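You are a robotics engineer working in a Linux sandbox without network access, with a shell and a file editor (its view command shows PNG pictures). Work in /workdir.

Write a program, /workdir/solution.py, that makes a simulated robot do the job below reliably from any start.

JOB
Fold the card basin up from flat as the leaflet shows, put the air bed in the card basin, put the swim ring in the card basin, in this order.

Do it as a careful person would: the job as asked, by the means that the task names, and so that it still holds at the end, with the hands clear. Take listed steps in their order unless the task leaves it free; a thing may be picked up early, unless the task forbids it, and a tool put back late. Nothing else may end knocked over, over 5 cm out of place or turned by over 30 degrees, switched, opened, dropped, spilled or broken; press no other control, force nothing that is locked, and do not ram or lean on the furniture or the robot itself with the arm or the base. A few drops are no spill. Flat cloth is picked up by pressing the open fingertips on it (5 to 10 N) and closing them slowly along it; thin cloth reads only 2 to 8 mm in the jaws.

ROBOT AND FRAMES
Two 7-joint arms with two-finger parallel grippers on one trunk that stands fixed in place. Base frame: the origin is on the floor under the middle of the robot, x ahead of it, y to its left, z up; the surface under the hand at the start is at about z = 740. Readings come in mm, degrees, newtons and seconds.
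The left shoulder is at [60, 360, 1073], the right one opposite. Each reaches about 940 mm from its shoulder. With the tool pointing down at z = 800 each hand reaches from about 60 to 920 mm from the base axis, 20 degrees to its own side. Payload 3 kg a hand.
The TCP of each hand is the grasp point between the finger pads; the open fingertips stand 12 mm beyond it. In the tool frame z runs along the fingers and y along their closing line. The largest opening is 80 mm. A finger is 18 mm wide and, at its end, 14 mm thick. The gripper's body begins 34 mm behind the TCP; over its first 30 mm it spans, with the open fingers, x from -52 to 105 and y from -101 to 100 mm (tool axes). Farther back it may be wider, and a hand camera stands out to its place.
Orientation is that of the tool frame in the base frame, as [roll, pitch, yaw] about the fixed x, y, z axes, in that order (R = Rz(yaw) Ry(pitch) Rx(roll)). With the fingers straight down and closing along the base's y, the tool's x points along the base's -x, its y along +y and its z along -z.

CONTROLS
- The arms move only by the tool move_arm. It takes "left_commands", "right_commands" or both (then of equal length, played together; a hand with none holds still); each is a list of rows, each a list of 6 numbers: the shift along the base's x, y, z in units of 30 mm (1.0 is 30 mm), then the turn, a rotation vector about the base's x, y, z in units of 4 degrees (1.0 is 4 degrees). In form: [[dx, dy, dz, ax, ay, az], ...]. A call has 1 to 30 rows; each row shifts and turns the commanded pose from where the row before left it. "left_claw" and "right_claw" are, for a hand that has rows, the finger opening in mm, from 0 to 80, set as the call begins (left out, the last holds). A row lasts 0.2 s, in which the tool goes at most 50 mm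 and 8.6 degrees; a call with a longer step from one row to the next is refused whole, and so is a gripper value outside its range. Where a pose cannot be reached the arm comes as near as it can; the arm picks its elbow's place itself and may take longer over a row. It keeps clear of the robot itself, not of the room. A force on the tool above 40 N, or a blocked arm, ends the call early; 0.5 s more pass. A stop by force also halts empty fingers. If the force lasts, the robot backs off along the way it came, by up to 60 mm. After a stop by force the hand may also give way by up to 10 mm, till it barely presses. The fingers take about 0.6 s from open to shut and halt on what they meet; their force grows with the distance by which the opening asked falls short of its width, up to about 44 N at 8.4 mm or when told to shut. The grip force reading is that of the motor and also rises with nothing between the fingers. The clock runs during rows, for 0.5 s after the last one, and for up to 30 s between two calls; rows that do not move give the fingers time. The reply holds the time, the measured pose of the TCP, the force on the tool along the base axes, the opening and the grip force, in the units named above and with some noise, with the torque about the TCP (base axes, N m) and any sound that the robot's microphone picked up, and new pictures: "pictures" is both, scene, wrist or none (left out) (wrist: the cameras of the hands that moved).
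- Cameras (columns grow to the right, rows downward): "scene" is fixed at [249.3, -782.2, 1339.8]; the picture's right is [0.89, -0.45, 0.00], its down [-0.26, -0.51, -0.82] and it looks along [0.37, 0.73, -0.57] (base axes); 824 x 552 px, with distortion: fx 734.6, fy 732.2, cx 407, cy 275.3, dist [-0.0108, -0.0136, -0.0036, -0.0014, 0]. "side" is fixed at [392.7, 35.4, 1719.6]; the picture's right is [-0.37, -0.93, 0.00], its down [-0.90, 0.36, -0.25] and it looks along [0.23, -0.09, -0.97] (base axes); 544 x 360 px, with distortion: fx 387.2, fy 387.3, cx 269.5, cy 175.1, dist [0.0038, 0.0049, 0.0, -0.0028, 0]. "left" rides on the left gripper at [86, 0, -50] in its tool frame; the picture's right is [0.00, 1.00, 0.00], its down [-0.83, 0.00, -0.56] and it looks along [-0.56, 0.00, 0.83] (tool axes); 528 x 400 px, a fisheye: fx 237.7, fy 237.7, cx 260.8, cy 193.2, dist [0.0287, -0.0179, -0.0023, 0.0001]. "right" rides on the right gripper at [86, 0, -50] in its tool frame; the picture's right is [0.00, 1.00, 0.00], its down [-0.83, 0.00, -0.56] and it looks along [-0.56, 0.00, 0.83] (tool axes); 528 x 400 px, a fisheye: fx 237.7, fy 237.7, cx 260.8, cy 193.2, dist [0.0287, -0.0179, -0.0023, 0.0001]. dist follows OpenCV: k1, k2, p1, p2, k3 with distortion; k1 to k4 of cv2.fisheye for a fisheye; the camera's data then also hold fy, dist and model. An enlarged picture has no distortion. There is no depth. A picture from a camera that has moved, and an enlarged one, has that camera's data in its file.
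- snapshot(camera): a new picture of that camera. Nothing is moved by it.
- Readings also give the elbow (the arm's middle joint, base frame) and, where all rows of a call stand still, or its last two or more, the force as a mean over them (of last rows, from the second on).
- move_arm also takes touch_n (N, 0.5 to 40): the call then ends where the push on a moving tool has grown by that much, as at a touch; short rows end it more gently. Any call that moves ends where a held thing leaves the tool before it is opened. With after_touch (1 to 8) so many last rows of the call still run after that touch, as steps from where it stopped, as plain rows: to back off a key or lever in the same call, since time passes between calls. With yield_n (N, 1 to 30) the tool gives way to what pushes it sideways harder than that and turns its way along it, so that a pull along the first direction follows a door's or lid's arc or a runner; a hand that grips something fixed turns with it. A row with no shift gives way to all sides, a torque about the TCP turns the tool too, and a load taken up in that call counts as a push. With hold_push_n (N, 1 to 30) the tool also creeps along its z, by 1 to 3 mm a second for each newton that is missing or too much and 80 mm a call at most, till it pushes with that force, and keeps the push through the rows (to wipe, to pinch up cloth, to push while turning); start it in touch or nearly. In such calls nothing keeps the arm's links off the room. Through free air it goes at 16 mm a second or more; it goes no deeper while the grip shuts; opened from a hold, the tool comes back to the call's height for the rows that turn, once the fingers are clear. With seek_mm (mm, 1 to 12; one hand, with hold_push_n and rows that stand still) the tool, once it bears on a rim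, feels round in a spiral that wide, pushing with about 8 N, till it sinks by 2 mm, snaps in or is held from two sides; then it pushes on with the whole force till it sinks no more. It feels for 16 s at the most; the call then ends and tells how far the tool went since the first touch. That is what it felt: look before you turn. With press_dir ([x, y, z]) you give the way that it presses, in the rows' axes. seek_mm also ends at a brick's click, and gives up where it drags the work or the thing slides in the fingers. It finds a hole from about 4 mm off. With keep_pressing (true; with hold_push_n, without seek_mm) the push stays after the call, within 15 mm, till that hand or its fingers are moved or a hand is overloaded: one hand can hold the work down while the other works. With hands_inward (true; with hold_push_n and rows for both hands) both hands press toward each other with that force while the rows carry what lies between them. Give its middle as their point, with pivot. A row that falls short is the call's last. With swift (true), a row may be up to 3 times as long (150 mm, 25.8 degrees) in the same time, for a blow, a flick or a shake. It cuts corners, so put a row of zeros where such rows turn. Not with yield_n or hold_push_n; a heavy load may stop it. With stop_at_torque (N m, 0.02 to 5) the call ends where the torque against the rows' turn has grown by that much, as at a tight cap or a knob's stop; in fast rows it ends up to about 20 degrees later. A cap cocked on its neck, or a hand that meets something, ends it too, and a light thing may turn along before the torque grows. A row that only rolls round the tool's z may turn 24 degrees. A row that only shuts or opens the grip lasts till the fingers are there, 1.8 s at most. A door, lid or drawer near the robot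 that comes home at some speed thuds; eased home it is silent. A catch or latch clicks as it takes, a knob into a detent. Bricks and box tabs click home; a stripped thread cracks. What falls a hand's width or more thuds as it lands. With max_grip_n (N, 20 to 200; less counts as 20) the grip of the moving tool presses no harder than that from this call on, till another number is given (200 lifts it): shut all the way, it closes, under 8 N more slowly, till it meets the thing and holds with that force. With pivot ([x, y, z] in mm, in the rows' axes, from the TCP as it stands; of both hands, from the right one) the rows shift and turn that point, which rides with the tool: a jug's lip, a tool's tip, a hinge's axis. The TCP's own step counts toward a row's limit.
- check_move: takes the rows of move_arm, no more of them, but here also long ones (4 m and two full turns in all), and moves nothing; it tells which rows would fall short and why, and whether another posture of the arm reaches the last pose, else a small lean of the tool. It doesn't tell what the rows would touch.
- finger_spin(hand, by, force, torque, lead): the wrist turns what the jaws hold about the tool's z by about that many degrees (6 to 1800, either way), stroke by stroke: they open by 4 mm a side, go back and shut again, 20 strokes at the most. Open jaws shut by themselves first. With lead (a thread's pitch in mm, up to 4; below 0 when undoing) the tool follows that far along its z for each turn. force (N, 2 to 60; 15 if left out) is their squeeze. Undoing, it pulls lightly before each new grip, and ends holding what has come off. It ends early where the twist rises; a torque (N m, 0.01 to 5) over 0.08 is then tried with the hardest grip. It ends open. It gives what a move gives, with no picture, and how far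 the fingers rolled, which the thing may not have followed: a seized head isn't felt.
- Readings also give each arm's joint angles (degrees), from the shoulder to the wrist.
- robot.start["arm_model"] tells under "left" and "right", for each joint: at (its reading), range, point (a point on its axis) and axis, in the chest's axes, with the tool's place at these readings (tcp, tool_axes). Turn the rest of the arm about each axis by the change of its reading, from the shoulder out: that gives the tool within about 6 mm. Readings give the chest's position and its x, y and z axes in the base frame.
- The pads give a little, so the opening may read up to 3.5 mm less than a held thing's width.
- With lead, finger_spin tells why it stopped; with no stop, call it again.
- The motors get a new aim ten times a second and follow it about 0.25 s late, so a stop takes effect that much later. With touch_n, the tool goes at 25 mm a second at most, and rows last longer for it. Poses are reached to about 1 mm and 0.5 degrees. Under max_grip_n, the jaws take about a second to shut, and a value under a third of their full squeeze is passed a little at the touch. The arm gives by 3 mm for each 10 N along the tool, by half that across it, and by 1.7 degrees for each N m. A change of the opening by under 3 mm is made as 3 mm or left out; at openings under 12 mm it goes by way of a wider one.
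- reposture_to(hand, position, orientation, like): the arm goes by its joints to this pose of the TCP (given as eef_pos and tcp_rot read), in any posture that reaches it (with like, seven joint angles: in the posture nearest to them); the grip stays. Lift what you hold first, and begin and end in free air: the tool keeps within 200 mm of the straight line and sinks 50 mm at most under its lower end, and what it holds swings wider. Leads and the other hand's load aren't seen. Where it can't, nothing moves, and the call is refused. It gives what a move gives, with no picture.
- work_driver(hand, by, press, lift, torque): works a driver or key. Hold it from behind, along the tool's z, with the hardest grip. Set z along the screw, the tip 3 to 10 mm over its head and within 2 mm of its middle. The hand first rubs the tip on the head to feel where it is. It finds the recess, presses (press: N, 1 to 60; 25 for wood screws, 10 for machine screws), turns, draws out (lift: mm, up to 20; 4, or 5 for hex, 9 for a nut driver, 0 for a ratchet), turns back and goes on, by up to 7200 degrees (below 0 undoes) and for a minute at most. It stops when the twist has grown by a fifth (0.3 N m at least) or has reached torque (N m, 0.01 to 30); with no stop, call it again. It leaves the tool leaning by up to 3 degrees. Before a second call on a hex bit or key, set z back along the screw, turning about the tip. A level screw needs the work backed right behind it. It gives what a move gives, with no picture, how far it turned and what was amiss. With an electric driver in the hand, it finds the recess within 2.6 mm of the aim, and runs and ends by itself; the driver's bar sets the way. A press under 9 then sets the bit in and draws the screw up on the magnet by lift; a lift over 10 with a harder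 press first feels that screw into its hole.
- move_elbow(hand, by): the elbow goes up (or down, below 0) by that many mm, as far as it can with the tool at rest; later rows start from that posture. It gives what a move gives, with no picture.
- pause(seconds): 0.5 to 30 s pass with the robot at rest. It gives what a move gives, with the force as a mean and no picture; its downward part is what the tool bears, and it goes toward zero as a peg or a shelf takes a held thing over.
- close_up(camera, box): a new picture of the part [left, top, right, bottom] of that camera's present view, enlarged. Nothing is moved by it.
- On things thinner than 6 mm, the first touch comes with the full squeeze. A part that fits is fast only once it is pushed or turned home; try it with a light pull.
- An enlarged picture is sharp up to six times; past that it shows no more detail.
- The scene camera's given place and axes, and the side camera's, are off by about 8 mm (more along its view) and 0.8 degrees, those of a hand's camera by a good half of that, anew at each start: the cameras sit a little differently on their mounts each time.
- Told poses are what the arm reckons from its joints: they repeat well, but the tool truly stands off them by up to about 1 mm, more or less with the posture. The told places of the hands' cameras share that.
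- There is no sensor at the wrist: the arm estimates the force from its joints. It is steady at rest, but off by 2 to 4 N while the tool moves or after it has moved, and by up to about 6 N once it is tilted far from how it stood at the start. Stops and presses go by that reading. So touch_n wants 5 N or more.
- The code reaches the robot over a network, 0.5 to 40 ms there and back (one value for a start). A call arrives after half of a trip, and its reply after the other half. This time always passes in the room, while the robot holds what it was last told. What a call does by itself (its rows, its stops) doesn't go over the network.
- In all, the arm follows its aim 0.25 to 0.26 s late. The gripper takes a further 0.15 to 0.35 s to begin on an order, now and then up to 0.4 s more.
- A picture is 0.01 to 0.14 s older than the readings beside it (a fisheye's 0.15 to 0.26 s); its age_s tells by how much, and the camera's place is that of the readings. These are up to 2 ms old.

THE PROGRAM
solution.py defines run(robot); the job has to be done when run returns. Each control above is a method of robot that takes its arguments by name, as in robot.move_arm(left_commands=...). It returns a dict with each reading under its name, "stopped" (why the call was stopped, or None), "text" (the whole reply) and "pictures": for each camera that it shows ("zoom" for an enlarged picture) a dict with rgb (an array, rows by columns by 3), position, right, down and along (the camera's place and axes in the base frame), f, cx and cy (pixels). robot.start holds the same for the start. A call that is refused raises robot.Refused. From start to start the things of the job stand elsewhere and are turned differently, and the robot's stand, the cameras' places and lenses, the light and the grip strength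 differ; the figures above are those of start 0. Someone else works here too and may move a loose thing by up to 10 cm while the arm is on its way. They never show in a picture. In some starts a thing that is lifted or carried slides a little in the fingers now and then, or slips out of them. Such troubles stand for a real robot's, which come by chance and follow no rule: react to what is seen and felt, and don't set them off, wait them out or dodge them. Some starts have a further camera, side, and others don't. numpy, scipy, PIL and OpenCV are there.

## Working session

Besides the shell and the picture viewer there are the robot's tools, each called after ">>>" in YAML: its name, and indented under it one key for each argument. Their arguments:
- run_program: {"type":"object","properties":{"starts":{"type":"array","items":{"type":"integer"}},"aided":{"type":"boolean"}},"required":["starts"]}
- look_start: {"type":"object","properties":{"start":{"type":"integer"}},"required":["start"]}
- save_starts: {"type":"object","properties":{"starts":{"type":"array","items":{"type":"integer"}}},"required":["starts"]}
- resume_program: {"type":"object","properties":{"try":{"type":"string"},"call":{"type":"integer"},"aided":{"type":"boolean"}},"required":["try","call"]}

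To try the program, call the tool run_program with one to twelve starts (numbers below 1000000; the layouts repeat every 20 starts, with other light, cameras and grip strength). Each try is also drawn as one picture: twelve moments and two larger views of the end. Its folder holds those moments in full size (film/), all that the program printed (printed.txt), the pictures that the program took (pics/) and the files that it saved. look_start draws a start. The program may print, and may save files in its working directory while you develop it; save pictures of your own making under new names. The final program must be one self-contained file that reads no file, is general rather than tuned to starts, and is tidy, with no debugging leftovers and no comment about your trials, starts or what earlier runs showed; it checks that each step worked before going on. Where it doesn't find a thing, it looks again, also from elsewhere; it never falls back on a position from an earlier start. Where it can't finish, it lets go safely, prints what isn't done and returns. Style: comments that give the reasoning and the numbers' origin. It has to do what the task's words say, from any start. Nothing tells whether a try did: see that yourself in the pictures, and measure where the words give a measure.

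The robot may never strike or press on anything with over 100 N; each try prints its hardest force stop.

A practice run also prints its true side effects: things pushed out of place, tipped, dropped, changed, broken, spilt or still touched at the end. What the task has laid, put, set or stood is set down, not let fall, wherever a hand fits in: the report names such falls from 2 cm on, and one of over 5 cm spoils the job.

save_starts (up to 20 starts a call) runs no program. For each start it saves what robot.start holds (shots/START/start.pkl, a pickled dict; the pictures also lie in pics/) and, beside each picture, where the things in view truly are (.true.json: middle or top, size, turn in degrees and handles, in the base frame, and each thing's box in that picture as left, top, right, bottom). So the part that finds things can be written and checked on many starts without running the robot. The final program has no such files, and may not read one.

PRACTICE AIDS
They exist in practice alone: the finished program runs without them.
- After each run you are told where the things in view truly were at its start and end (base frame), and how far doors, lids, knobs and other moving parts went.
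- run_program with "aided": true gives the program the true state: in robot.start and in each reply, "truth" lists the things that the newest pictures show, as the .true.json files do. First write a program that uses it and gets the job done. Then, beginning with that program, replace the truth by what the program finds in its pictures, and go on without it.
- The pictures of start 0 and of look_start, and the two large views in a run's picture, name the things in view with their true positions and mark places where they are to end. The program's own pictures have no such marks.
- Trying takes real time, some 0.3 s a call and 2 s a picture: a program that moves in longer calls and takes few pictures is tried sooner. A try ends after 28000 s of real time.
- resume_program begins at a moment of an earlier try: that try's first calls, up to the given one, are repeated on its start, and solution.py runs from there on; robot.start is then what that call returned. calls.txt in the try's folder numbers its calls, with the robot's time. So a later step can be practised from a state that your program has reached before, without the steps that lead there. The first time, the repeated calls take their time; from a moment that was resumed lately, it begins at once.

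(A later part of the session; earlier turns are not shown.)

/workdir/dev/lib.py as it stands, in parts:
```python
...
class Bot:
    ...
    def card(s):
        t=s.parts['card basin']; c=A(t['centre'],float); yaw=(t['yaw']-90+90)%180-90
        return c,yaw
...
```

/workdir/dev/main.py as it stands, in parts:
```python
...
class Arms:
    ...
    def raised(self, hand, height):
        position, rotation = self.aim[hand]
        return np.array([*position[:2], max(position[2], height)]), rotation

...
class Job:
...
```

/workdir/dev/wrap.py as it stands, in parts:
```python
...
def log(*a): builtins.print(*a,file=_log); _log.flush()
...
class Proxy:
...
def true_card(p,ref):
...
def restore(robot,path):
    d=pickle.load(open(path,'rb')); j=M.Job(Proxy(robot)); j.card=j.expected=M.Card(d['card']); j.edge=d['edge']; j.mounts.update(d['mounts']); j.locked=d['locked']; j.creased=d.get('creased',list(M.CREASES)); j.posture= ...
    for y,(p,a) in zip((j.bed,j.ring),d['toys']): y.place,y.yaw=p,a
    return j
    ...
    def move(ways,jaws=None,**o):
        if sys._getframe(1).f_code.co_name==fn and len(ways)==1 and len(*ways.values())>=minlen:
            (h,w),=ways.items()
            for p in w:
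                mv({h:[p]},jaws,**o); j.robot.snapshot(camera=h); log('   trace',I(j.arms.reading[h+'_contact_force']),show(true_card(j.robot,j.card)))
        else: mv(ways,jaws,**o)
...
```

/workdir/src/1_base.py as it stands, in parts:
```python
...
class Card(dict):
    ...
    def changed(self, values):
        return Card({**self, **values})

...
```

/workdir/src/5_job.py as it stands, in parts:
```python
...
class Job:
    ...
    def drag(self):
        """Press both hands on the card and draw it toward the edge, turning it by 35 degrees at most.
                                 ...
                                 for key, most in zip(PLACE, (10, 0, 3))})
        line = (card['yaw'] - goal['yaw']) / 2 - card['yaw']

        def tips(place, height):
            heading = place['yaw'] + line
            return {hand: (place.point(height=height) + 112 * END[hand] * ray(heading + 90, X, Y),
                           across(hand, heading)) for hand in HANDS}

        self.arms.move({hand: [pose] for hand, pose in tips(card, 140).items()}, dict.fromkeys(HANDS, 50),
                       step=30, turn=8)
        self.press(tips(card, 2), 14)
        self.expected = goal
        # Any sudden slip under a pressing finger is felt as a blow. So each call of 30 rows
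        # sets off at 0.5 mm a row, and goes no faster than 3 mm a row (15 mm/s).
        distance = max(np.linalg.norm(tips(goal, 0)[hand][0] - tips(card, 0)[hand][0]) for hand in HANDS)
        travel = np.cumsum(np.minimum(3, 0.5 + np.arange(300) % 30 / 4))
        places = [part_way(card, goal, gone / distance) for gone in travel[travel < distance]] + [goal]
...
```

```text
truly, at the start (base frame, mm): card basin middle [642.0, 93.0, 741.0], turned -91.0 degrees; air bed middle [570.0, -267.0, 749.0], turned -13.0 degrees; card basin top [646.0, 93.0, 742.0], turned -91.0 degrees; swim ring middle [638.0, 349.0, 749.0], turned -92.0 degrees; card basin left front ear middle [554.0, 224.0, 741.0], turned to 0.0 degrees (shut 90.0, open 0.0); card basin right inner wall middle [638.0, -82.0, 741.0], turned to 0.0 degrees (shut 90.0, open 0.0); card basin right wall top middle [639.0, -57.0, 741.0], turned to 0.0 degrees (shut 90.0, open 0.0); card basin front wall middle [550.0, 95.0, 741.0], turned to 0.0 degrees (shut 90.0, open 0.0); card basin left wall top middle [646.0, 244.0, 741.0], turned to 0.0 degrees (shut 90.0, open 0.0); card basin left outer wall middle [645.0, 218.0, 741.0], turned to 0.0 degrees (shut 90.0, open 0.0); card basin left inner wall middle [646.0, 269.0, 741.0], turned to 0.0 degrees (shut 90.0, open 0.0); card basin right outer wall middle [639.0, -31.0, 741.0], turned to 0.0 degrees (shut 90.0, open 0.0); card basin right back ear middle [730.0, -37.0, 741.0], turned to 0.0 degrees (shut 90.0, open 0.0); card basin right front ear middle [549.0, -33.0, 741.0], turned to 0.0 degrees (shut 90.0, open 0.0); tower staircase middle [725.0, -500.0, 775.0], turned -90.0 degrees; card basin left back ear middle [736.0, 220.0, 741.0], turned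 to 0.0 degrees (shut 90.0, open 0.0)
truly, at the end (base frame, mm): card basin middle [642.0, 93.0, 741.0], turned -91.0 degrees; air bed middle [570.0, -267.0, 749.0], turned -13.0 degrees; card basin top [646.0, 93.0, 742.0], turned -91.0 degrees; swim ring middle [638.0, 349.0, 749.0], turned -92.0 degrees; card basin right outer wall middle [639.0, -31.0, 741.0], turned to 0.0 degrees (shut 90.0, open 0.0); card basin left outer wall middle [645.0, 218.0, 741.0], turned to 0.0 degrees (shut 90.0, open 0.0); card basin right wall top middle [639.0, -57.0, 741.0], turned to 0.0 degrees (shut 90.0, open 0.0); card basin left wall top middle [646.0, 244.0, 741.0], turned to 0.0 degrees (shut 90.0, open 0.0); card basin right inner wall middle [638.0, -82.0, 741.0], turned to 0.0 degrees (shut 90.0, open 0.0); card basin left inner wall middle [646.0, 269.0, 741.0], turned to 0.0 degrees (shut 90.0, open 0.0); card basin right back ear middle [730.0, -37.0, 741.0], turned to 0.0 degrees (shut 90.0, open 0.0); card basin left front ear middle [554.0, 224.0, 741.0], turned to 0.0 degrees (shut 90.0, open 0.0); card basin right front ear middle [549.0, -33.0, 741.0], turned to 0.0 degrees (shut 90.0, open 0.0); card basin left back ear middle [736.0, 220.0, 741.0], turned to 0.0 degrees (shut 90.0, open 0.0); card basin front wall middle [550.0, 95.0, 741.0], turned to 0.0 degrees (shut 90.0, open 0.0); card basin back wall middle [734.0, 91.0, 741.0], turned to 0.0 degrees (shut 90.0, open 0.0)
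truly, parts that move: card basin left front ear turns from 90 (shut) to 0 (open) degrees: 0 at the start, 0 to 0 on the way, 0 at the end; card basin right inner wall turns from 90 (shut) to 0 (open) degrees: 0 at the start, 0 to 0 on the way, 0 at the end; card basin right wall top turns from 90 (shut) to 0 (open) degrees: 0 at the start, 0 to 0 on the way, 0 at the end; card basin front wall turns from 90 (shut) to 0 (open) degrees: 0 at the start, 0 to 0 on the way, 0 at the end; card basin left wall top turns from 90 (shut) to 0 (open) degrees: 0 at the start, 0 to 0 on the way, 0 at the end; card basin left outer wall turns from 90 (shut) to 0 (open) degrees: 0 at the start, 0 to 0 on the way, 0 at the end; card basin left inner wall turns from 90 (shut) to 0 (open) degrees: 0 at the start, 0 to 0 on the way, 0 at the end; card basin right outer wall turns from 90 (shut) to 0 (open) degrees: 0 at the start, 0 to 0 on the way, 0 at the end
Traceback (most recent call last):
  File "/workdir/dev/wrap.py", line 71, in run
    try: M.run(Proxy(robot))
         ~~~~~^^^^^^^^^^^^^^
  File "/workdir/dev/main.py", line 1300, in run
    to_do[0][1]()
    ~~~~~~~~~~~^^
  File "/workdir/dev/main.py", line 1273, in fold_basin
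    self.achieve('lift the first long wall', self.first_wall_is_far, self.turn_first_wall_away)
    ~~~~~~~~~~~~^^^^^^^^^^^^^^^^^^^^^^^^^^^^^^^^^^^^^^^^^^^^^^^^^^^^^^^^^^^^^^^^^^^^^^^^^^^^^^^
  File "/workdir/dev/main.py", line 755, in achieve
    act()
    ~~~^^
  File "/workdir/dev/main.py", line 1077, in turn_first_wall_away
    self.bring_to_edge()
    ~~~~~~~~~~~~~~~~~~^^
  File "/workdir/dev/main.py", line 1097, in bring_to_edge
    self.achieve("draw the blank to the table's edge", self.overhangs, self.drag, tries=10)
    ~~~~~~~~~~~~^^^^^^^^^^^^^^^^^^^^^^^^^^^^^^^^^^^^^^^^^^^^^^^^^^^^^^^^^^^^^^^^^^^^^^^^^^^
  File "/workdir/dev/main.py", line 755, in achieve
    act()
    ~~~^^
  File "/workdir/dev/main.py", line 986, in drag
    self.press(tips(card, 2), 14)
    ~~~~~~~~~~^^^^^^^^^^^^^^^^^^^
  File "/workdir/dev/main.py", line 955, in press
    self.check_unmoved('left')
    ~~~~~~~~~~~~~~~~~~^^^^^^^^
  File "/workdir/dev/main.py", line 742, in check_unmoved
    self.alarmed = self.views([hand])[0].astray(self.card) > (0.07 if self.alarmed else 0.03)
                   ~~~~~~~~~~~~~~~~~~~~~~~~~~~~^^^^^^^^^^^
  File "/workdir/dev/wrap.py", line 63, in misfit
    if sys._getframe(1).f_code.co_namein('check_unmoved','<genexpr>'): log('#   unmoved',v.hand,round(float(r),3))
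       ^^^^^^^^^^^^^^^^^^^^^^^^^^^^^^^^^
AttributeError: 'code' object has no attribute 'co_namein'. Did you mean: 'co_name'?

start 10: the program crashed; ended at 42 s after 36 calls; force stops 0; side effects: none; picture: runs/072_start10/film.png
truly, at the start (base frame, mm): card basin middle [598.0, -95.0, 741.0], turned -71.0 degrees; air bed middle [577.0, -402.0, 749.0], turned -116.0 degrees; card basin top [601.0, -94.0, 742.0], turned -71.0 degrees; swim ring middle [535.0, 185.0, 749.0], turned -75.0 degrees; card basin left inner wall middle [539.0, 70.0, 741.0], turned to 0.0 degrees (shut 90.0, open 0.0); card basin left wall top middle [547.0, 47.0, 741.0], turned to 0.0 degrees (shut 90.0, open 0.0); card basin left front ear middle [469.0, -4.0, 741.0], turned to 0.0 degrees (shut 90.0, open 0.0); card basin left outer wall middle [556.0, 22.0, 741.0], turned to 0.0 degrees (shut 90.0, open 0.0); card basin left back ear middle [640.0, 56.0, 741.0], turned to 0.0 degrees (shut 90.0, open 0.0); card basin right front ear middle [555.0, -247.0, 741.0], turned to 0.0 degrees (shut 90.0, open 0.0); card basin front wall middle [511.0, -126.0, 741.0], turned to 0.0 degrees (shut 90.0, open 0.0); card basin right wall top middle [648.0, -237.0, 741.0], turned to 0.0 degrees (shut 90.0, open 0.0); card basin right outer wall middle [639.0, -212.0, 741.0], turned to 0.0 degrees (shut 90.0, open 0.0); card basin right inner wall middle [656.0, -261.0, 741.0], turned to 0.0 degrees (shut 90.0, open 0.0); card basin back wall middle [684.0, -64.0, 741.0], turned to 0.0 degrees (shut 90.0, open 0.0); card basin right back ear middle [726.0, -186.0, 741.0], turned to 0.0 degrees (shut 90.0, open 0.0)
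truly, at the end (base frame, mm): card basin middle [598.0, -95.0, 741.0], turned -71.0 degrees; air bed middle [577.0, -402.0, 749.0], turned -116.0 degrees; card basin top [601.0, -94.0, 742.0], turned -71.0 degrees; swim ring middle [464.0, 344.0, 749.0], turned -75.0 degrees; card basin right outer wall middle [639.0, -212.0, 741.0], turned to 0.0 degrees (shut 90.0, open 0.0); card basin left outer wall middle [556.0, 22.0, 741.0], turned to 0.0 degrees (shut 90.0, open 0.0); card basin right wall top middle [648.0, -237.0, 741.0], turned to 0.0 degrees (shut 90.0, open 0.0); card basin left wall top middle [547.0, 47.0, 741.0], turned to 0.0 degrees (shut 90.0, open 0.0); card basin right inner wall middle [656.0, -261.0, 741.0], turned to 0.0 degrees (shut 90.0, open 0.0); card basin left inner wall middle [539.0, 70.0, 741.0], turned to 0.0 degrees (shut 90.0, open 0.0); card basin right front ear middle [555.0, -247.0, 741.0], turned to 0.0 degrees (shut 90.0, open 0.0); card basin left back ear middle [640.0, 56.0, 741.0], turned to 0.0 degrees (shut 90.0, open 0.0); card basin right back ear middle [726.0, -186.0, 741.0], turned to 0.0 degrees (shut 90.0, open 0.0); card basin left front ear middle [469.0, -4.0, 741.0], turned to 0.0 degrees (shut 90.0, open 0.0); card basin front wall middle [511.0, -126.0, 741.0], turned to 0.0 degrees (shut 90.0, open 0.0); card basin back wall middle [684.0, -64.0, 741.0], turned to 0.0 degrees (shut 90.0, open 0.0)
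truly, parts that move: card basin left inner wall turns from 90 (shut) to 0 (open) degrees: 0 at the start, 0 to 0 on the way, 0 at the end; card basin left wall top turns from 90 (shut) to 0 (open) degrees: 0 at the start, 0 to 0 on the way, 0 at the end; card basin left front ear turns from 90 (shut) to 0 (open) degrees: 0 at the start, 0 to 0 on the way, 0 at the end; card basin left outer wall turns from 90 (shut) to 0 (open) degrees: 0 at the start, 0 to 0 on the way, 0 at the end; card basin left back ear turns from 90 (shut) to 0 (open) degrees: 0 at the start, 0 to 0 on the way, 0 at the end; card basin right front ear turns from 90 (shut) to 0 (open) degrees: 0 at the start, 0 to 0 on the way, 0 at the end; card basin front wall turns from 90 (shut) to 0 (open) degrees: 0 at the start, 0 to 0 on the way, 0 at the end; card basin right wall top turns from 90 (shut) to 0 (open) degrees: 0 at the start, 0 to 0 on the way, 0 at the end
Traceback (most recent call last):
  File "/workdir/dev/wrap.py", line 71, in run
    try: M.run(Proxy(robot))
         ~~~~~^^^^^^^^^^^^^^
  File "/workdir/dev/main.py", line 1300, in run
    to_do[0][1]()
    ~~~~~~~~~~~^^
  File "/workdir/dev/main.py", line 1273, in fold_basin
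    self.achieve('lift the first long wall', self.first_wall_is_far, self.turn_first_wall_away)
    ~~~~~~~~~~~~^^^^^^^^^^^^^^^^^^^^^^^^^^^^^^^^^^^^^^^^^^^^^^^^^^^^^^^^^^^^^^^^^^^^^^^^^^^^^^^
  File "/workdir/dev/main.py", line 755, in achieve
    act()
    ~~~^^
  File "/workdir/dev/main.py", line 1077, in turn_first_wall_away
    self.bring_to_edge()
    ~~~~~~~~~~~~~~~~~~^^
  File "/workdir/dev/main.py", line 1097, in bring_to_edge
    self.achieve("draw the blank to the table's edge", self.overhangs, self.drag, tries=10)
    ~~~~~~~~~~~~^^^^^^^^^^^^^^^^^^^^^^^^^^^^^^^^^^^^^^^^^^^^^^^^^^^^^^^^^^^^^^^^^^^^^^^^^^^
  File "/workdir/dev/main.py", line 755, in achieve
    act()
    ~~~^^
  File "/workdir/dev/main.py", line 986, in drag
    self.press(tips(card, 2), 14)
    ~~~~~~~~~~^^^^^^^^^^^^^^^^^^^
  File "/workdir/dev/main.py", line 955, in press
    self.check_unmoved('left')
    ~~~~~~~~~~~~~~~~~~^^^^^^^^
  File "/workdir/dev/main.py", line 742, in check_unmoved
    self.alarmed = self.views([hand])[0].astray(self.card) > (0.07 if self.alarmed else 0.03)
                   ~~~~~~~~~~~~~~~~~~~~~~~~~~~~^^^^^^^^^^^
  File "/workdir/dev/wrap.py", line 63, in misfit
    if sys._getframe(1).f_code.co_namein('check_unmoved','<genexpr>'): log('#   unmoved',v.hand,round(float(r),3))
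       ^^^^^^^^^^^^^^^^^^^^^^^^^^^^^^^^^
AttributeError: 'code' object has no attribute 'co_namein'. Did you mean: 'co_name'?

start 11: the program crashed; ended at 19 s after 15 calls; force stops 0; side effects: none; picture: runs/072_start11/film.png
truly, at the start (base frame, mm): card basin middle [484.0, 42.0, 741.0], turned -94.0 degrees; air bed middle [462.0, -224.0, 749.0], turned -39.0 degrees; card basin top [488.0, 42.0, 742.0], turned -94.0 degrees; swim ring middle [461.0, 389.0, 749.0], turned -113.0 degrees; card basin right back ear middle [566.0, -92.0, 741.0], turned to 0.0 degrees (shut 90.0, open 0.0); card basin leaflet middle [730.0, 42.0, 873.0], turned -107.0 degrees; card basin right inner wall middle [473.0, -133.0, 741.0], turned to 0.0 degrees (shut 90.0, open 0.0); card basin right wall top middle [474.0, -108.0, 741.0], turned to 0.0 degrees (shut 90.0, open 0.0); card basin right outer wall middle [476.0, -82.0, 741.0], turned to 0.0 degrees (shut 90.0, open 0.0); card basin left inner wall middle [496.0, 218.0, 741.0], turned to 0.0 degrees (shut 90.0, open 0.0); card basin left wall top middle [494.0, 192.0, 741.0], turned to 0.0 degrees (shut 90.0, open 0.0); card basin back wall middle [576.0, 36.0, 741.0], turned to -0.0 degrees (shut 90.0, open 0.0); card basin left outer wall middle [493.0, 167.0, 741.0], turned to 0.0 degrees (shut 90.0, open 0.0); card basin left back ear middle [583.0, 165.0, 741.0], turned to 0.0 degrees (shut 90.0, open 0.0); card basin left front ear middle [403.0, 177.0, 741.0], turned to 0.0 degrees (shut 90.0, open 0.0); card basin right front ear middle [385.0, -80.0, 741.0], turned to 0.0 degrees (shut 90.0, open 0.0)
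truly, at the end (base frame, mm): card basin middle [484.0, 42.0, 741.0], turned -94.0 degrees; air bed middle [462.0, -224.0, 749.0], turned -39.0 degrees; card basin top [488.0, 42.0, 742.0], turned -94.0 degrees; swim ring middle [461.0, 389.0, 749.0], turned -113.0 degrees; card basin left outer wall middle [493.0, 167.0, 741.0], turned to 0.0 degrees (shut 90.0, open 0.0); card basin right outer wall middle [476.0, -82.0, 741.0], turned to 0.0 degrees (shut 90.0, open 0.0); card basin left wall top middle [494.0, 192.0, 741.0], turned to 0.0 degrees (shut 90.0, open 0.0); card basin right wall top middle [474.0, -108.0, 741.0], turned to 0.0 degrees (shut 90.0, open 0.0); card basin left inner wall middle [496.0, 218.0, 741.0], turned to 0.0 degrees (shut 90.0, open 0.0); card basin right inner wall middle [473.0, -133.0, 741.0], turned to 0.0 degrees (shut 90.0, open 0.0); card basin right back ear middle [566.0, -92.0, 741.0], turned to 0.0 degrees (shut 90.0, open 0.0); card basin left front ear middle [403.0, 177.0, 741.0], turned to 0.0 degrees (shut 90.0, open 0.0); card basin left back ear middle [583.0, 165.0, 741.0], turned to 0.0 degrees (shut 90.0, open 0.0); card basin right front ear middle [385.0, -80.0, 741.0], turned to 0.0 degrees (shut 90.0, open 0.0); card basin back wall middle [576.0, 36.0, 741.0], turned to -0.0 degrees (shut 90.0, open 0.0); card basin front wall middle [393.0, 49.0, 741.0], turned to 0.0 degrees (shut 90.0, open 0.0)
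truly, parts that move: card basin right back ear turns from 90 (shut) to 0 (open) degrees: 0 at the start, 0 to 0 on the way, 0 at the end; card basin right inner wall turns from 90 (shut) to 0 (open) degrees: 0 at the start, 0 to 0 on the way, 0 at the end; card basin right wall top turns from 90 (shut) to 0 (open) degrees: 0 at the start, 0 to 0 on the way, 0 at the end; card basin right outer wall turns from 90 (shut) to 0 (open) degrees: 0 at the start, 0 to 0 on the way, 0 at the end; card basin left inner wall turns from 90 (shut) to 0 (open) degrees: 0 at the start, 0 to 0 on the way, 0 at the end; card basin left wall top turns from 90 (shut) to 0 (open) degrees: 0 at the start, 0 to 0 on the way, 0 at the end; card basin back wall turns from 90 (shut) to 0 (open) degrees: -0 at the start, -0 to -0 on the way, -0 at the end; card basin left outer wall turns from 90 (shut) to 0 (open) degrees: 0 at the start, 0 to 0 on the way, 0 at the end
Traceback (most recent call last):
  File "/workdir/dev/wrap.py", line 71, in run
    try: M.run(Proxy(robot))
         ~~~~~^^^^^^^^^^^^^^
  File "/workdir/dev/main.py", line 1300, in run
    to_do[0][1]()
    ~~~~~~~~~~~^^
  File "/workdir/dev/main.py", line 1273, in fold_basin
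    self.achieve('lift the first long wall', self.first_wall_is_far, self.turn_first_wall_away)
    ~~~~~~~~~~~~^^^^^^^^^^^^^^^^^^^^^^^^^^^^^^^^^^^^^^^^^^^^^^^^^^^^^^^^^^^^^^^^^^^^^^^^^^^^^^^
  File "/workdir/dev/main.py", line 755, in achieve
    act()
    ~~~^^
  File "/workdir/dev/main.py", line 1077, in turn_first_wall_away
    self.bring_to_edge()
    ~~~~~~~~~~~~~~~~~~^^
  File "/workdir/dev/main.py", line 1097, in bring_to_edge
    self.achieve("draw the blank to the table's edge", self.overhangs, self.drag, tries=10)
    ~~~~~~~~~~~~^^^^^^^^^^^^^^^^^^^^^^^^^^^^^^^^^^^^^^^^^^^^^^^^^^^^^^^^^^^^^^^^^^^^^^^^^^^
  File "/workdir/dev/main.py", line 755, in achieve
    act()
    ~~~^^
  File "/workdir/dev/main.py", line 986, in drag
    self.press(tips(card, 2), 14)
    ~~~~~~~~~~^^^^^^^^^^^^^^^^^^^
  File "/workdir/dev/main.py", line 955, in press
    self.check_unmoved('left')
    ~~~~~~~~~~~~~~~~~~^^^^^^^^
  File "/workdir/dev/main.py", line 742, in check_unmoved
    self.alarmed = self.views([hand])[0].astray(self.card) > (0.07 if self.alarmed else 0.03)
                   ~~~~~~~~~~~~~~~~~~~~~~~~~~~~^^^^^^^^^^^
  File "/workdir/dev/wrap.py", line 63, in misfit
    if sys._getframe(1).f_code.co_namein('check_unmoved','<genexpr>'): log('#   unmoved',v.hand,round(float(r),3))
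       ^^^^^^^^^^^^^^^^^^^^^^^^^^^^^^^^^
AttributeError: 'code' object has no attribute 'co_namein'. Did you mean: 'co_name'?

start 12: the program crashed; ended at 43 s after 36 calls; force stops 0; side effects: none; picture: runs/072_start12/film.png
truly, at the start (base frame, mm): card basin middle [646.0, -175.0, 741.0], turned -115.0 degrees; air bed middle [682.0, -455.0, 749.0], turned -157.0 degrees; card basin top [650.0, -177.0, 742.0], turned -115.0 degrees; swim ring middle [676.0, 191.0, 749.0], turned -54.0 degrees; card basin right inner wall middle [572.0, -335.0, 741.0], turned to 0.0 degrees (shut 90.0, open 0.0); card basin right wall top middle [583.0, -312.0, 741.0], turned to 0.0 degrees (shut 90.0, open 0.0); card basin right outer wall middle [594.0, -288.0, 741.0], turned to 0.0 degrees (shut 90.0, open 0.0); card basin right back ear middle [674.0, -330.0, 741.0], turned to 0.0 degrees (shut 90.0, open 0.0); card basin right front ear middle [510.0, -254.0, 741.0], turned to 0.0 degrees (shut 90.0, open 0.0); card basin back wall middle [730.0, -214.0, 741.0], turned to -0.0 degrees (shut 90.0, open 0.0); card basin left front ear middle [617.0, -20.0, 741.0], turned to 0.0 degrees (shut 90.0, open 0.0); card basin front wall middle [562.0, -137.0, 741.0], turned to 0.0 degrees (shut 90.0, open 0.0); card basin left inner wall middle [719.0, -15.0, 741.0], turned to 0.0 degrees (shut 90.0, open 0.0); card basin left wall top middle [709.0, -39.0, 741.0], turned to 0.0 degrees (shut 90.0, open 0.0); card basin left outer wall middle [698.0, -62.0, 741.0], turned to 0.0 degrees (shut 90.0, open 0.0); tower staircase middle [775.0, -650.0, 775.0], turned -90.0 degrees
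truly, at the end (base frame, mm): card basin middle [646.0, -175.0, 741.0], turned -115.0 degrees; air bed middle [682.0, -455.0, 749.0], turned -157.0 degrees; card basin top [650.0, -177.0, 742.0], turned -115.0 degrees; swim ring middle [562.0, 344.0, 749.0], turned -54.0 degrees; card basin right outer wall middle [594.0, -288.0, 741.0], turned to 0.0 degrees (shut 90.0, open 0.0); card basin left outer wall middle [698.0, -62.0, 741.0], turned to 0.0 degrees (shut 90.0, open 0.0); card basin right wall top middle [583.0, -312.0, 741.0], turned to 0.0 degrees (shut 90.0, open 0.0); card basin left wall top middle [709.0, -39.0, 741.0], turned to 0.0 degrees (shut 90.0, open 0.0); card basin right inner wall middle [572.0, -335.0, 741.0], turned to 0.0 degrees (shut 90.0, open 0.0); card basin left inner wall middle [719.0, -15.0, 741.0], turned to 0.0 degrees (shut 90.0, open 0.0); card basin left front ear middle [617.0, -20.0, 741.0], turned to 0.0 degrees (shut 90.0, open 0.0); card basin right back ear middle [674.0, -330.0, 741.0], turned to 0.0 degrees (shut 90.0, open 0.0); card basin right front ear middle [510.0, -254.0, 741.0], turned to 0.0 degrees (shut 90.0, open 0.0); card basin left back ear middle [782.0, -96.0, 741.0], turned to 0.0 degrees (shut 90.0, open 0.0); card basin front wall middle [562.0, -137.0, 741.0], turned to 0.0 degrees (shut 90.0, open 0.0); card basin back wall middle [730.0, -214.0, 741.0], turned to -0.0 degrees (shut 90.0, open 0.0)
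truly, parts that move: card basin right inner wall turns from 90 (shut) to 0 (open) degrees: 0 at the start, 0 to 0 on the way, 0 at the end; card basin right wall top turns from 90 (shut) to 0 (open) degrees: 0 at the start, 0 to 0 on the way, 0 at the end; card basin right outer wall turns from 90 (shut) to 0 (open) degrees: 0 at the start, 0 to 0 on the way, 0 at the end; card basin right back ear turns from 90 (shut) to 0 (open) degrees: 0 at the start, 0 to 0 on the way, 0 at the end; card basin right front ear turns from 90 (shut) to 0 (open) degrees: 0 at the start, 0 to 0 on the way, 0 at the end; card basin back wall turns from 90 (shut) to 0 (open) degrees: -0 at the start, -0 to -0 on the way, -0 at the end; card basin left front ear turns from 90 (shut) to 0 (open) degrees: 0 at the start, 0 to 0 on the way, 0 at the end; card basin front wall turns from 90 (shut) to 0 (open) degrees: 0 at the start, 0 to 0 on the way, 0 at the end
Traceback (most recent call last):
  File "/workdir/dev/wrap.py", line 71, in run
    try: M.run(Proxy(robot))
         ~~~~~^^^^^^^^^^^^^^
  File "/workdir/dev/main.py", line 1300, in run
    to_do[0][1]()
    ~~~~~~~~~~~^^
  File "/workdir/dev/main.py", line 1273, in fold_basin
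    self.achieve('lift the first long wall', self.first_wall_is_far, self.turn_first_wall_away)
    ~~~~~~~~~~~~^^^^^^^^^^^^^^^^^^^^^^^^^^^^^^^^^^^^^^^^^^^^^^^^^^^^^^^^^^^^^^^^^^^^^^^^^^^^^^^
  File "/workdir/dev/main.py", line 755, in achieve
    act()
    ~~~^^
  File "/workdir/dev/main.py", line 1077, in turn_first_wall_away
    self.bring_to_edge()
    ~~~~~~~~~~~~~~~~~~^^
  File "/workdir/dev/main.py", line 1097, in bring_to_edge
    self.achieve("draw the blank to the table's edge", self.overhangs, self.drag, tries=10)
    ~~~~~~~~~~~~^^^^^^^^^^^^^^^^^^^^^^^^^^^^^^^^^^^^^^^^^^^^^^^^^^^^^^^^^^^^^^^^^^^^^^^^^^^
  File "/workdir/dev/main.py", line 755, in achieve
    act()
    ~~~^^
  File "/workdir/dev/main.py", line 986, in drag
    self.press(tips(card, 2), 14)
    ~~~~~~~~~~^^^^^^^^^^^^^^^^^^^
  File "/workdir/dev/main.py", line 955, in press
    self.check_unmoved('left')
    ~~~~~~~~~~~~~~~~~~^^^^^^^^
  File "/workdir/dev/main.py", line 742, in check_unmoved
    self.alarmed = self.views([hand])[0].astray(self.card) > (0.07 if self.alarmed else 0.03)
                   ~~~~~~~~~~~~~~~~~~~~~~~~~~~~^^^^^^^^^^^
  File "/workdir/dev/wrap.py", line 63, in misfit
    if sys._getframe(1).f_code.co_namein('check_unmoved','<genexpr>'): log('#   unmoved',v.hand,round(float(r),3))
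       ^^^^^^^^^^^^^^^^^^^^^^^^^^^^^^^^^
AttributeError: 'code' object has no attribute 'co_namein'. Did you mean: 'co_name'?

start 21: the program crashed; ended at 45 s after 36 calls; force stops 0; side effects: none; picture: runs/072_start21/film.png
truly, at the start (base frame, mm): card basin middle [516.0, -136.0, 741.0], turned 108.0 degrees; air bed middle [545.0, -416.0, 749.0], turned 168.0 degrees; card basin top [513.0, -137.0, 742.0], turned 108.0 degrees; swim ring middle [525.0, 131.0, 749.0], turned -93.0 degrees; card basin right inner wall middle [463.0, 31.0, 741.0], turned to 0.0 degrees (shut 90.0, open 0.0); card basin right wall top middle [471.0, 7.0, 741.0], turned to 0.0 degrees (shut 90.0, open 0.0); card basin right outer wall middle [479.0, -18.0, 741.0], turned to 0.0 degrees (shut 90.0, open 0.0); card basin right front ear middle [564.0, 14.0, 741.0], turned to 0.0 degrees (shut 90.0, open 0.0); card basin right back ear middle [391.0, -41.0, 741.0], turned to 0.0 degrees (shut 90.0, open 0.0); card basin front wall middle [604.0, -108.0, 741.0], turned to 0.0 degrees (shut 90.0, open 0.0); card basin back wall middle [429.0, -164.0, 741.0], turned to -0.0 degrees (shut 90.0, open 0.0); card basin left back ear middle [469.0, -286.0, 741.0], turned to 0.0 degrees (shut 90.0, open 0.0); card basin left outer wall middle [554.0, -255.0, 741.0], turned to 0.0 degrees (shut 90.0, open 0.0); card basin left wall top middle [562.0, -279.0, 741.0], turned to 0.0 degrees (shut 90.0, open 0.0); card basin left inner wall middle [570.0, -303.0, 741.0], turned to 0.0 degrees (shut 90.0, open 0.0); card basin leaflet middle [786.0, -94.0, 873.0], turned -79.0 degrees
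truly, at the end (base frame, mm): card basin middle [516.0, -136.0, 741.0], turned 108.0 degrees; air bed middle [545.0, -416.0, 749.0], turned 168.0 degrees; card basin top [513.0, -137.0, 742.0], turned 108.0 degrees; swim ring middle [450.0, 343.0, 749.0], turned -93.0 degrees; card basin right outer wall middle [479.0, -18.0, 741.0], turned to 0.0 degrees (shut 90.0, open 0.0); card basin left outer wall middle [554.0, -255.0, 741.0], turned to 0.0 degrees (shut 90.0, open 0.0); card basin left wall top middle [562.0, -279.0, 741.0], turned to 0.0 degrees (shut 90.0, open 0.0); card basin right wall top middle [471.0, 7.0, 741.0], turned to 0.0 degrees (shut 90.0, open 0.0); card basin left inner wall middle [570.0, -303.0, 741.0], turned to 0.0 degrees (shut 90.0, open 0.0); card basin right inner wall middle [463.0, 31.0, 741.0], turned to 0.0 degrees (shut 90.0, open 0.0); card basin left back ear middle [469.0, -286.0, 741.0], turned to 0.0 degrees (shut 90.0, open 0.0); card basin right front ear middle [564.0, 14.0, 741.0], turned to 0.0 degrees (shut 90.0, open 0.0); card basin right back ear middle [391.0, -41.0, 741.0], turned to 0.0 degrees (shut 90.0, open 0.0); card basin left front ear middle [642.0, -231.0, 741.0], turned to 0.0 degrees (shut 90.0, open 0.0); card basin front wall middle [604.0, -108.0, 741.0], turned to 0.0 degrees (shut 90.0, open 0.0); card basin back wall middle [429.0, -164.0, 741.0], turned to -0.0 degrees (shut 90.0, open 0.0)
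truly, parts that move: card basin right inner wall turns from 90 (shut) to 0 (open) degrees: 0 at the start, 0 to 0 on the way, 0 at the end; card basin right wall top turns from 90 (shut) to 0 (open) degrees: 0 at the start, 0 to 0 on the way, 0 at the end; card basin right outer wall turns from 90 (shut) to 0 (open) degrees: 0 at the start, 0 to 0 on the way, 0 at the end; card basin right front ear turns from 90 (shut) to 0 (open) degrees: 0 at the start, 0 to 0 on the way, 0 at the end; card basin right back ear turns from 90 (shut) to 0 (open) degrees: 0 at the start, 0 to 0 on the way, 0 at the end; card basin front wall turns from 90 (shut) to 0 (open) degrees: 0 at the start, 0 to 0 on the way, 0 at the end; card basin back wall turns from 90 (shut) to 0 (open) degrees: -0 at the start, -0 to -0 on the way, -0 at the end; card basin left back ear turns from 90 (shut) to 0 (open) degrees: 0 at the start, 0 to 0 on the way, 0 at the end
Traceback (most recent call last):
  File "/workdir/dev/wrap.py", line 71, in run
    try: M.run(Proxy(robot))
         ~~~~~^^^^^^^^^^^^^^
  File "/workdir/dev/main.py", line 1300, in run
    to_do[0][1]()
    ~~~~~~~~~~~^^
  File "/workdir/dev/main.py", line 1273, in fold_basin
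    self.achieve('lift the first long wall', self.first_wall_is_far, self.turn_first_wall_away)
    ~~~~~~~~~~~~^^^^^^^^^^^^^^^^^^^^^^^^^^^^^^^^^^^^^^^^^^^^^^^^^^^^^^^^^^^^^^^^^^^^^^^^^^^^^^^
  File "/workdir/dev/main.py", line 755, in achieve
    act()
    ~~~^^
  File "/workdir/dev/main.py", line 1077, in turn_first_wall_away
    self.bring_to_edge()
    ~~~~~~~~~~~~~~~~~~^^
  File "/workdir/dev/main.py", line 1097, in bring_to_edge
    self.achieve("draw the blank to the table's edge", self.overhangs, self.drag, tries=10)
    ~~~~~~~~~~~~^^^^^^^^^^^^^^^^^^^^^^^^^^^^^^^^^^^^^^^^^^^^^^^^^^^^^^^^^^^^^^^^^^^^^^^^^^^
  File "/workdir/dev/main.py", line 755, in achieve
    act()
    ~~~^^
  File "/workdir/dev/main.py", line 986, in drag
    self.press(tips(card, 2), 14)
    ~~~~~~~~~~^^^^^^^^^^^^^^^^^^^
  File "/workdir/dev/main.py", line 955, in press
    self.check_unmoved('left')
    ~~~~~~~~~~~~~~~~~~^^^^^^^^
  File "/workdir/dev/main.py", line 742, in check_unmoved
    self.alarmed = self.views([hand])[0].astray(self.card) > (0.07 if self.alarmed else 0.03)
                   ~~~~~~~~~~~~~~~~~~~~~~~~~~~~^^^^^^^^^^^
  File "/workdir/dev/wrap.py", line 63, in misfit
    if sys._getframe(1).f_code.co_namein('check_unmoved','<genexpr>'): log('#   unmoved',v.hand,round(float(r),3))
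       ^^^^^^^^^^^^^^^^^^^^^^^^^^^^^^^^^
AttributeError: 'code' object has no attribute 'co_namein'. Did you mean: 'co_name'?
```

```bash
cd /workdir; sed -i "s/co_namein(/co_name in (/" dev/wrap.py; python3 -m pyflakes dev/main.py 2>&1 | head; grep -n "co_name" dev/wrap.py | cut -c1-150
```

```text
python3.13: No module named pyflakes
63:    if sys._getframe(1).f_code.co_name in ('check_unmoved','<genexpr>'): log('#   unmoved',v.hand,round(float(r),3))
78:        if sys._getframe(1).f_code.co_name==fn and len(ways)==1 and len(*ways.values())>=minlen:
```

>>> run_program:
  starts: [21]
  aided: true

```text
start 21: the program ran to its end; ended at 700 s after 400 calls; force stops 2, the hardest at 40 N; side effects: none; picture: runs/073_start21/film.png
truly, at the start (base frame, mm): card basin middle [516.0, -136.0, 741.0], turned 108.0 degrees; air bed middle [545.0, -416.0, 749.0], turned 168.0 degrees; card basin top [513.0, -137.0, 742.0], turned 108.0 degrees; swim ring middle [525.0, 131.0, 749.0], turned -93.0 degrees; card basin right inner wall middle [463.0, 31.0, 741.0], turned to 0.0 degrees (shut 90.0, open 0.0); card basin right wall top middle [471.0, 7.0, 741.0], turned to 0.0 degrees (shut 90.0, open 0.0); card basin right outer wall middle [479.0, -18.0, 741.0], turned to 0.0 degrees (shut 90.0, open 0.0); card basin right front ear middle [564.0, 14.0, 741.0], turned to 0.0 degrees (shut 90.0, open 0.0); card basin right back ear middle [391.0, -41.0, 741.0], turned to 0.0 degrees (shut 90.0, open 0.0); card basin front wall middle [604.0, -108.0, 741.0], turned to 0.0 degrees (shut 90.0, open 0.0); card basin back wall middle [429.0, -164.0, 741.0], turned to -0.0 degrees (shut 90.0, open 0.0); card basin left back ear middle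 [469.0, -286.0, 741.0], turned to 0.0 degrees (shut 90.0, open 0.0); card basin left outer wall middle [554.0, -255.0, 741.0], turned to 0.0 degrees (shut 90.0, open 0.0); card basin left wall top middle [562.0, -279.0, 741.0], turned to 0.0 degrees (shut 90.0, open 0.0); card basin left inner wall middle [570.0, -303.0, 741.0], turned to 0.0 degrees (shut 90.0, open 0.0); card basin leaflet middle [786.0, -94.0, 873.0], turned -79.0 degrees
truly, at the end (base frame, mm): card basin middle [416.0, 17.0, 741.0], turned -93.0 degrees; air bed middle [416.0, -18.0, 751.0], turned 86.0 degrees; card basin top [420.0, 16.0, 742.0], turned -93.0 degrees; swim ring middle [419.0, 61.0, 751.0], turned 163.0 degrees; card basin left wall top middle [422.0, 115.0, 788.0], turned to 90.4 degrees (shut 90.0, open 0.0); card basin right wall top middle [410.0, -82.0, 788.0], turned to 88.6 degrees (shut 90.0, open 0.0); card basin right back ear middle [448.0, -84.0, 764.0], turned to 89.6 degrees (shut 90.0, open 0.0); card basin left outer wall middle [422.0, 117.0, 765.0], turned to 89.4 degrees (shut 90.0, open 0.0); card basin right outer wall middle [410.0, -84.0, 765.0], turned to 89.5 degrees (shut 90.0, open 0.0); card basin left back ear middle [460.0, 113.0, 764.0], turned to 89.6 degrees (shut 90.0, open 0.0); card basin right inner wall middle [410.0, -80.0, 765.0], turned to 91.9 degrees (shut 90.0, open 0.0); card basin left inner wall middle [422.0, 112.0, 765.0], turned to 88.8 degrees (shut 90.0, open 0.0); card basin left front ear middle [383.0, 117.0, 764.0], turned to 89.6 degrees (shut 90.0, open 0.0); card basin right front ear middle [371.0, -79.0, 764.0], turned to 89.6 degrees (shut 90.0, open 0.0); card basin back wall middle [484.0, 12.0, 765.0], turned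 to 89.1 degrees (shut 90.0, open 0.0); card basin front wall middle [347.0, 21.0, 765.0], turned to 89.1 degrees (shut 90.0, open 0.0)
truly, parts that move: card basin right inner wall turns from 90 (shut) to 0 (open) degrees: 0 at the start, 0 to 106.6 on the way, 91.9 at the end; card basin right wall top turns from 90 (shut) to 0 (open) degrees: 0 at the start, 0 to 103.9 on the way, 88.6 at the end; card basin right outer wall turns from 90 (shut) to 0 (open) degrees: 0 at the start, 0 to 90.5 on the way, 89.5 at the end; card basin right front ear turns from 90 (shut) to 0 (open) degrees: 0 at the start, -13.3 to 151.3 on the way, 89.6 at the end; card basin right back ear turns from 90 (shut) to 0 (open) degrees: 0 at the start, -10.1 to 152 on the way, 89.6 at the end; card basin front wall turns from 90 (shut) to 0 (open) degrees: 0 at the start, 0 to 147.3 on the way, 89.1 at the end; card basin back wall turns from 90 (shut) to 0 (open) degrees: -0 at the start, -0 to 145.7 on the way, 89.1 at the end; card basin left back ear turns from 90 (shut) to 0 (open) degrees: 0 at the start, -10.1 to 152.2 on the way, 89.6 at the end
draw the blank to the table's edge: stopped in row 8 (right hand): the force on the tool passed its limit at 40 N (the readings are from after the stop); the commanded pose is now the measured one
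draw the blank to the table's edge: stopped in row 24 (right hand): the force on the tool passed its limit at 40 N (the readings are from after the stop); the commanded pose is now the measured one
Done: the basin is folded, with the air bed and the swim ring in it.
```

```bash
cd /workdir; ./lg 073 bad | grep -E "^!!|>>" | grep -v -E "held thing left|changed by as much|heard" | cut -c1-250; grep -h "unmoved" runs/073*/log.txt | awk '{printf "%s ", $4}'; ./lg 073 all | tail -42 | cut -c1-200
```

```text
#40 [59] drag:994 l:(462,29,755) F(-1,0,2) w49.8 s49(124,-76,49,1) r:(478,-193,755) F(0,-1,0) w49.0 s38(137,-75,38,-22) >> stopped in row 8 (right hand): the force on the tool passed its limit at 40 N (the readings are from after 
!! draw the blank to the table's edge: stopped in row 8 (right hand): the force on the tool passed its limit at 40 N (the readings are from after the stop)
#73 [118] drag:994 l:(372,160,754) F(3,-1,0) w49.8 s35(149,-84,33,-5) r:(348,-62,755) F(2,0,0) w51.1 s40(143,-81,39,15) >> stopped in row 24 (right hand): the force on the tool passed its limit at 40 N (the readings are from after
!! draw the blank to the table's edge: stopped in row 24 (right hand): the force on the tool passed its limit at 40 N (the readings are from after the stop)
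!! Done: the basin is folded, with the air bed and the swim ring in it.
0.003 0.002 0.002 0.003 0.003 0.013 0.011 0.002 0.001 0.0 0.013 0.0 0.009 0.001 0.021 0.0 0.0 0.013 0.001 #347 [635] stand_by:665 r:(450,-182,900) F(-1,0,0) w80.0 s47(146,-62,56,-23)
== #350 look est (416.9,18.1,-3.8) W 90 90 E 90 90 90 90 R 90 90 90 L 90 90 90   bed(543,-417)e(-2,-1) ring(451,342)e(2,-1)
        true (416.0,17.0,-3.0) W 89 89 E 90 90 90 90 R 90 89 92 L 89 90 89
#351 [639] hover_over:798 r:(542,-417,869) F(0,0,1) w80.0 s50(135,-66,57,-42)
#354 [642] pick_up:834 r:(544,-414,776) F(-1,0,0) w66.0 s50(131,-78,50,-35)
#355 [643] pick_up:836 r:(544,-415,756) F(0,0,0) w66.0 s50(130,-80,49,-34)
#356 [645] pick_up:839 r:(544,-415,756) F(0,1,0) w39.6 s50(130,-80,49,-34)
#357 [647] carry:850 r:(544,-414,827) F(-1,0,1) w39.6 s49(134,-71,53,-38)
#358 [648] put_in:914 l:(450,314,900) F(2,0,2) w80.0 s52(152,-65,59,-38) r:(544,-414,826) F(-1,0,1) w39.6 s49(134,-71,53,-38)
#359 [654] carry:850 r:(415,-17,826) F(0,0,0) w39.6 s42(133,-64,47,90)
#   unmoved left 0.0
#   unmoved right 0.0
#363 [657] carry:850 r:(415,-18,782) F(0,0,2) w39.6 s42(131,-71,44,94)
#364 [658] set_down:859 r:(416,-17,758) F(-1,0,1) w39.6 s42(130,-74,43,95)
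#365 [660] set_down:861 r:(416,-17,758) F(-1,0,1) w53.6 s42(130,-74,43,95)
#366 [662] set_down:862 r:(415,-18,870) F(0,1,0) w53.6 s41(134,-59,50,87)
#369 [664] stand_by:661
#370 [666] stand_by:662 l:(450,218,900) F(3,-1,3) w80.0 s48(148,-62,56,-27) r:(451,-183,900) F(-2,1,0) w79.6 s57(145,-68,64,-20)
#371 [667] stand_by:665 l:(450,218,900) F(3,-1,3) w80.0 s48(148,-62,56,-27)
#372 [668] stand_by:665 r:(450,-182,900) F(-1,1,0) w79.6 s48(146,-62,56,-23)
== #375 look est (417.0,18.5,-3.8) W 90 90 E 90 90 90 90 R 90 90 90 L 90 90 90   bed(415,-11)e(-1,7) ring(451,342)e(2,-1)
        true (416.0,17.0,-3.0) W 89 89 E 90 90 90 90 R 90 89 92 L 89 90 89
#376 [673] hover_over:798 l:(451,342,870) F(1,-1,4) w80.0 s33(154,-56,41,42)
#379 [676] pick_up:834 l:(448,344,777) F(3,1,3) w80.0 s32(149,-75,32,54)
#380 [677] pick_up:836 l:(449,344,757) F(1,0,3) w80.0 s33(147,-80,32,57)
#381 [679] pick_up:839 l:(449,344,757) F(1,0,3) w52.2 s33(147,-80,32,57)
#382 [680] carry:850 l:(449,345,826) F(3,0,3) w52.2 s31(152,-63,34,46)
#383 [682] put_in:914 l:(449,344,826) F(4,-1,2) w52.2 s31(152,-63,34,46) r:(450,-269,900) F(-1,1,1) w79.6 s50(150,-64,58,-33)
#384 [686] carry:850 l:(419,60,827) F(2,0,2) w52.0 s47(137,-70,51,-8)
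#   unmoved left 0.013
#   unmoved right 0.001
#388 [689] carry:850 l:(419,60,782) F(2,-1,2) w52.0 s48(135,-77,48,-5)
#389 [690] set_down:859 l:(419,61,759) F(2,0,2) w52.0 s48(134,-80,47,-3)
#390 [692] set_down:861 l:(419,61,759) F(2,0,2) w68.0 s48(134,-80,47,-3)
#391 [694] set_down:862 l:(419,61,870) F(2,2,2) w68.0 s47(138,-64,54,-11)
#394 [696] stand_by:661
#395 [697] stand_by:662 l:(449,218,900) F(2,-1,2) w80.0 s49(148,-64,57,-26) r:(450,-182,900) F(0,1,1) w79.6 s47(146,-62,56,-23)
#396 [698] stand_by:665 l:(450,219,900) F(2,1,3) w80.0 s48(148,-63,57,-27)
#397 [699] stand_by:665 r:(450,-182,900) F(0,0,1) w79.6 s46(146,-61,55,-24)
== #400 look est (417.1,18.4,-3.8) W 90 90 E 90 90 90 90 R 90 90 90 L 90 90 90   bed(416,-10)e(0,8) ring(420,62)e(1,1)
        true (416.0,17.0,-3.0) W 89 89 E 90 90 90 90 R 90 89 92 L 89 90 89
!! Done: the basin is folded, with the air bed and the swim ring in it.
```

```bash
cd /workdir; ls runs/073_start21/state* | head -3; cat > solution.py <<'P'
import sys; sys.path.insert(0,'/workdir/dev')
import wrap, main as M, numpy as np, inspect, textwrap
def run(robot):
    j=wrap.restore(robot,'/workdir/runs/073_start21/state_032.pkl')
    src=textwrap.dedent(inspect.getsource(M.Job.drag)).replace('112 *','66 *').replace('HANDS, 50','HANDS, 24')
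    ns={}; exec(src,M.__dict__,ns); drag=ns['drag']
    def T(): j.robot.snapshot(camera='left'); return wrap.true_card(j.robot,j.card)
    j.make_room=lambda c:None
    j.check_unmoved=lambda h:None
    for goal in ((366,50,0),(366,50,0),(410,45,8),(366,50,0),(420,20,-20),(366,50,0),(400,50,0)):
        g=j.card.changed(dict(zip(M.PLACE,map(float,goal)))); j.at_edge=lambda: g
        c0=j.card
        try: drag(j)
        except M.Snag as e: wrap.log('!!',str(e)[:90])
        j.arms.move({h:[j.arms.raised(h,880)] for h in M.HANDS},step=30)
        t=T(); j.card=j.card.changed({k:t[k] for k in M.PLACE})
        wrap.log('   GAIN',[f"{g[k]-c0[k]:.0f}>{t[k]-c0[k]:.0f}" for k in M.PLACE])
P
```

```text
runs/073_start21/state_011.pkl
runs/073_start21/state_032.pkl
runs/073_start21/state_049.pkl
```

>>> resume_program:
  try: "073_start21"
  call: 32
  aided: true

```text
start 21: the program ran to its end; ended at 113 s after 49 calls; force stops 7, the hardest at 55 N; side effects: none; picture: runs/074_start21/film.png
truly, at the start (base frame, mm): card basin middle [516.0, -136.0, 741.0], turned 108.0 degrees; air bed middle [545.0, -416.0, 749.0], turned 168.0 degrees; card basin top [513.0, -137.0, 742.0], turned 108.0 degrees; swim ring middle [525.0, 131.0, 749.0], turned -93.0 degrees; card basin right inner wall middle [463.0, 31.0, 741.0], turned to 0.0 degrees (shut 90.0, open 0.0); card basin right wall top middle [471.0, 7.0, 741.0], turned to 0.0 degrees (shut 90.0, open 0.0); card basin right outer wall middle [479.0, -18.0, 741.0], turned to 0.0 degrees (shut 90.0, open 0.0); card basin right front ear middle [564.0, 14.0, 741.0], turned to 0.0 degrees (shut 90.0, open 0.0); card basin right back ear middle [391.0, -41.0, 741.0], turned to 0.0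 degrees (shut 90.0, open 0.0); card basin front wall middle [604.0, -108.0, 741.0], turned to 0.0 degrees (shut 90.0, open 0.0); card basin back wall middle [429.0, -164.0, 741.0], turned to -0.0 degrees (shut 90.0, open 0.0); card basin left back ear middle [469.0, -286.0, 741.0], turned to 0.0 degrees (shut 90.0, open 0.0); card basin left outer wall middle [554.0, -255.0, 741.0], turned to 0.0 degrees (shut 90.0, open 0.0); card basin left wall top middle [562.0, -279.0, 741.0], turned to 0.0 degrees (shut 90.0, open 0.0); card basin left inner wall middle [570.0, -303.0, 741.0], turned to 0.0 degrees (shut 90.0, open 0.0); card basin leaflet middle [786.0, -94.0, 873.0], turned -79.0 degrees
truly, at the end (base frame, mm): card basin middle [493.0, -100.0, 741.0], turned 107.0 degrees; air bed middle [545.0, -416.0, 749.0], turned 168.0 degrees; card basin top [490.0, -101.0, 742.0], turned 107.0 degrees; swim ring middle [449.0, 343.0, 749.0], turned -108.0 degrees; card basin right outer wall middle [457.0, 19.0, 741.0], turned to 0.8 degrees (shut 90.0, open 0.0); card basin left outer wall middle [530.0, -219.0, 741.0], turned to 0.1 degrees (shut 90.0, open 0.0); card basin right wall top middle [449.0, 44.0, 742.0], turned to -0.0 degrees (shut 90.0, open 0.0); card basin left wall top middle [538.0, -243.0, 741.0], turned to 0.0 degrees (shut 90.0, open 0.0); card basin right front ear middle [542.0, 50.0, 742.0], turned to 0.7 degrees (shut 90.0, open 0.0); card basin left back ear middle [445.0, -250.0, 741.0], turned to 0.0 degrees (shut 90.0, open 0.0); card basin front wall middle [581.0, -73.0, 741.0], turned to 0.4 degrees (shut 90.0, open 0.0); card basin back wall middle [405.0, -127.0, 741.0], turned to 0.4 degrees (shut 90.0, open 0.0); card basin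 right inner wall middle [442.0, 68.0, 742.0], turned to -0.0 degrees (shut 90.0, open 0.0); card basin left inner wall middle [545.0, -268.0, 741.0], turned to -0.0 degrees (shut 90.0, open 0.0); card basin right back ear middle [369.0, -4.0, 742.0], turned to 0.7 degrees (shut 90.0, open 0.0); card basin left front ear middle [618.0, -196.0, 741.0], turned to 0.0 degrees (shut 90.0, open 0.0)
truly, parts that move: card basin right inner wall turns from 90 (shut) to 0 (open) degrees: 0 at the start, 0 to 0 on the way, -0 at the end; card basin right wall top turns from 90 (shut) to 0 (open) degrees: 0 at the start, 0 to 0 on the way, -0 at the end; card basin right outer wall turns from 90 (shut) to 0 (open) degrees: 0 at the start, 0 to 0.8 on the way, 0.8 at the end; card basin right front ear turns from 90 (shut) to 0 (open) degrees: 0 at the start, 0 to 0.7 on the way, 0.7 at the end; card basin right back ear turns from 90 (shut) to 0 (open) degrees: 0 at the start, 0 to 0.7 on the way, 0.7 at the end; card basin front wall turns from 90 (shut) to 0 (open) degrees: 0 at the start, 0 to 0.4 on the way, 0.4 at the end; card basin back wall turns from 90 (shut) to 0 (open) degrees: -0 at the start, -0 to 0.4 on the way, 0.4 at the end; card basin left back ear turns from 90 (shut) to 0 (open) degrees: 0 at the start, 0 to 0 on the way, 0 at the end
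```

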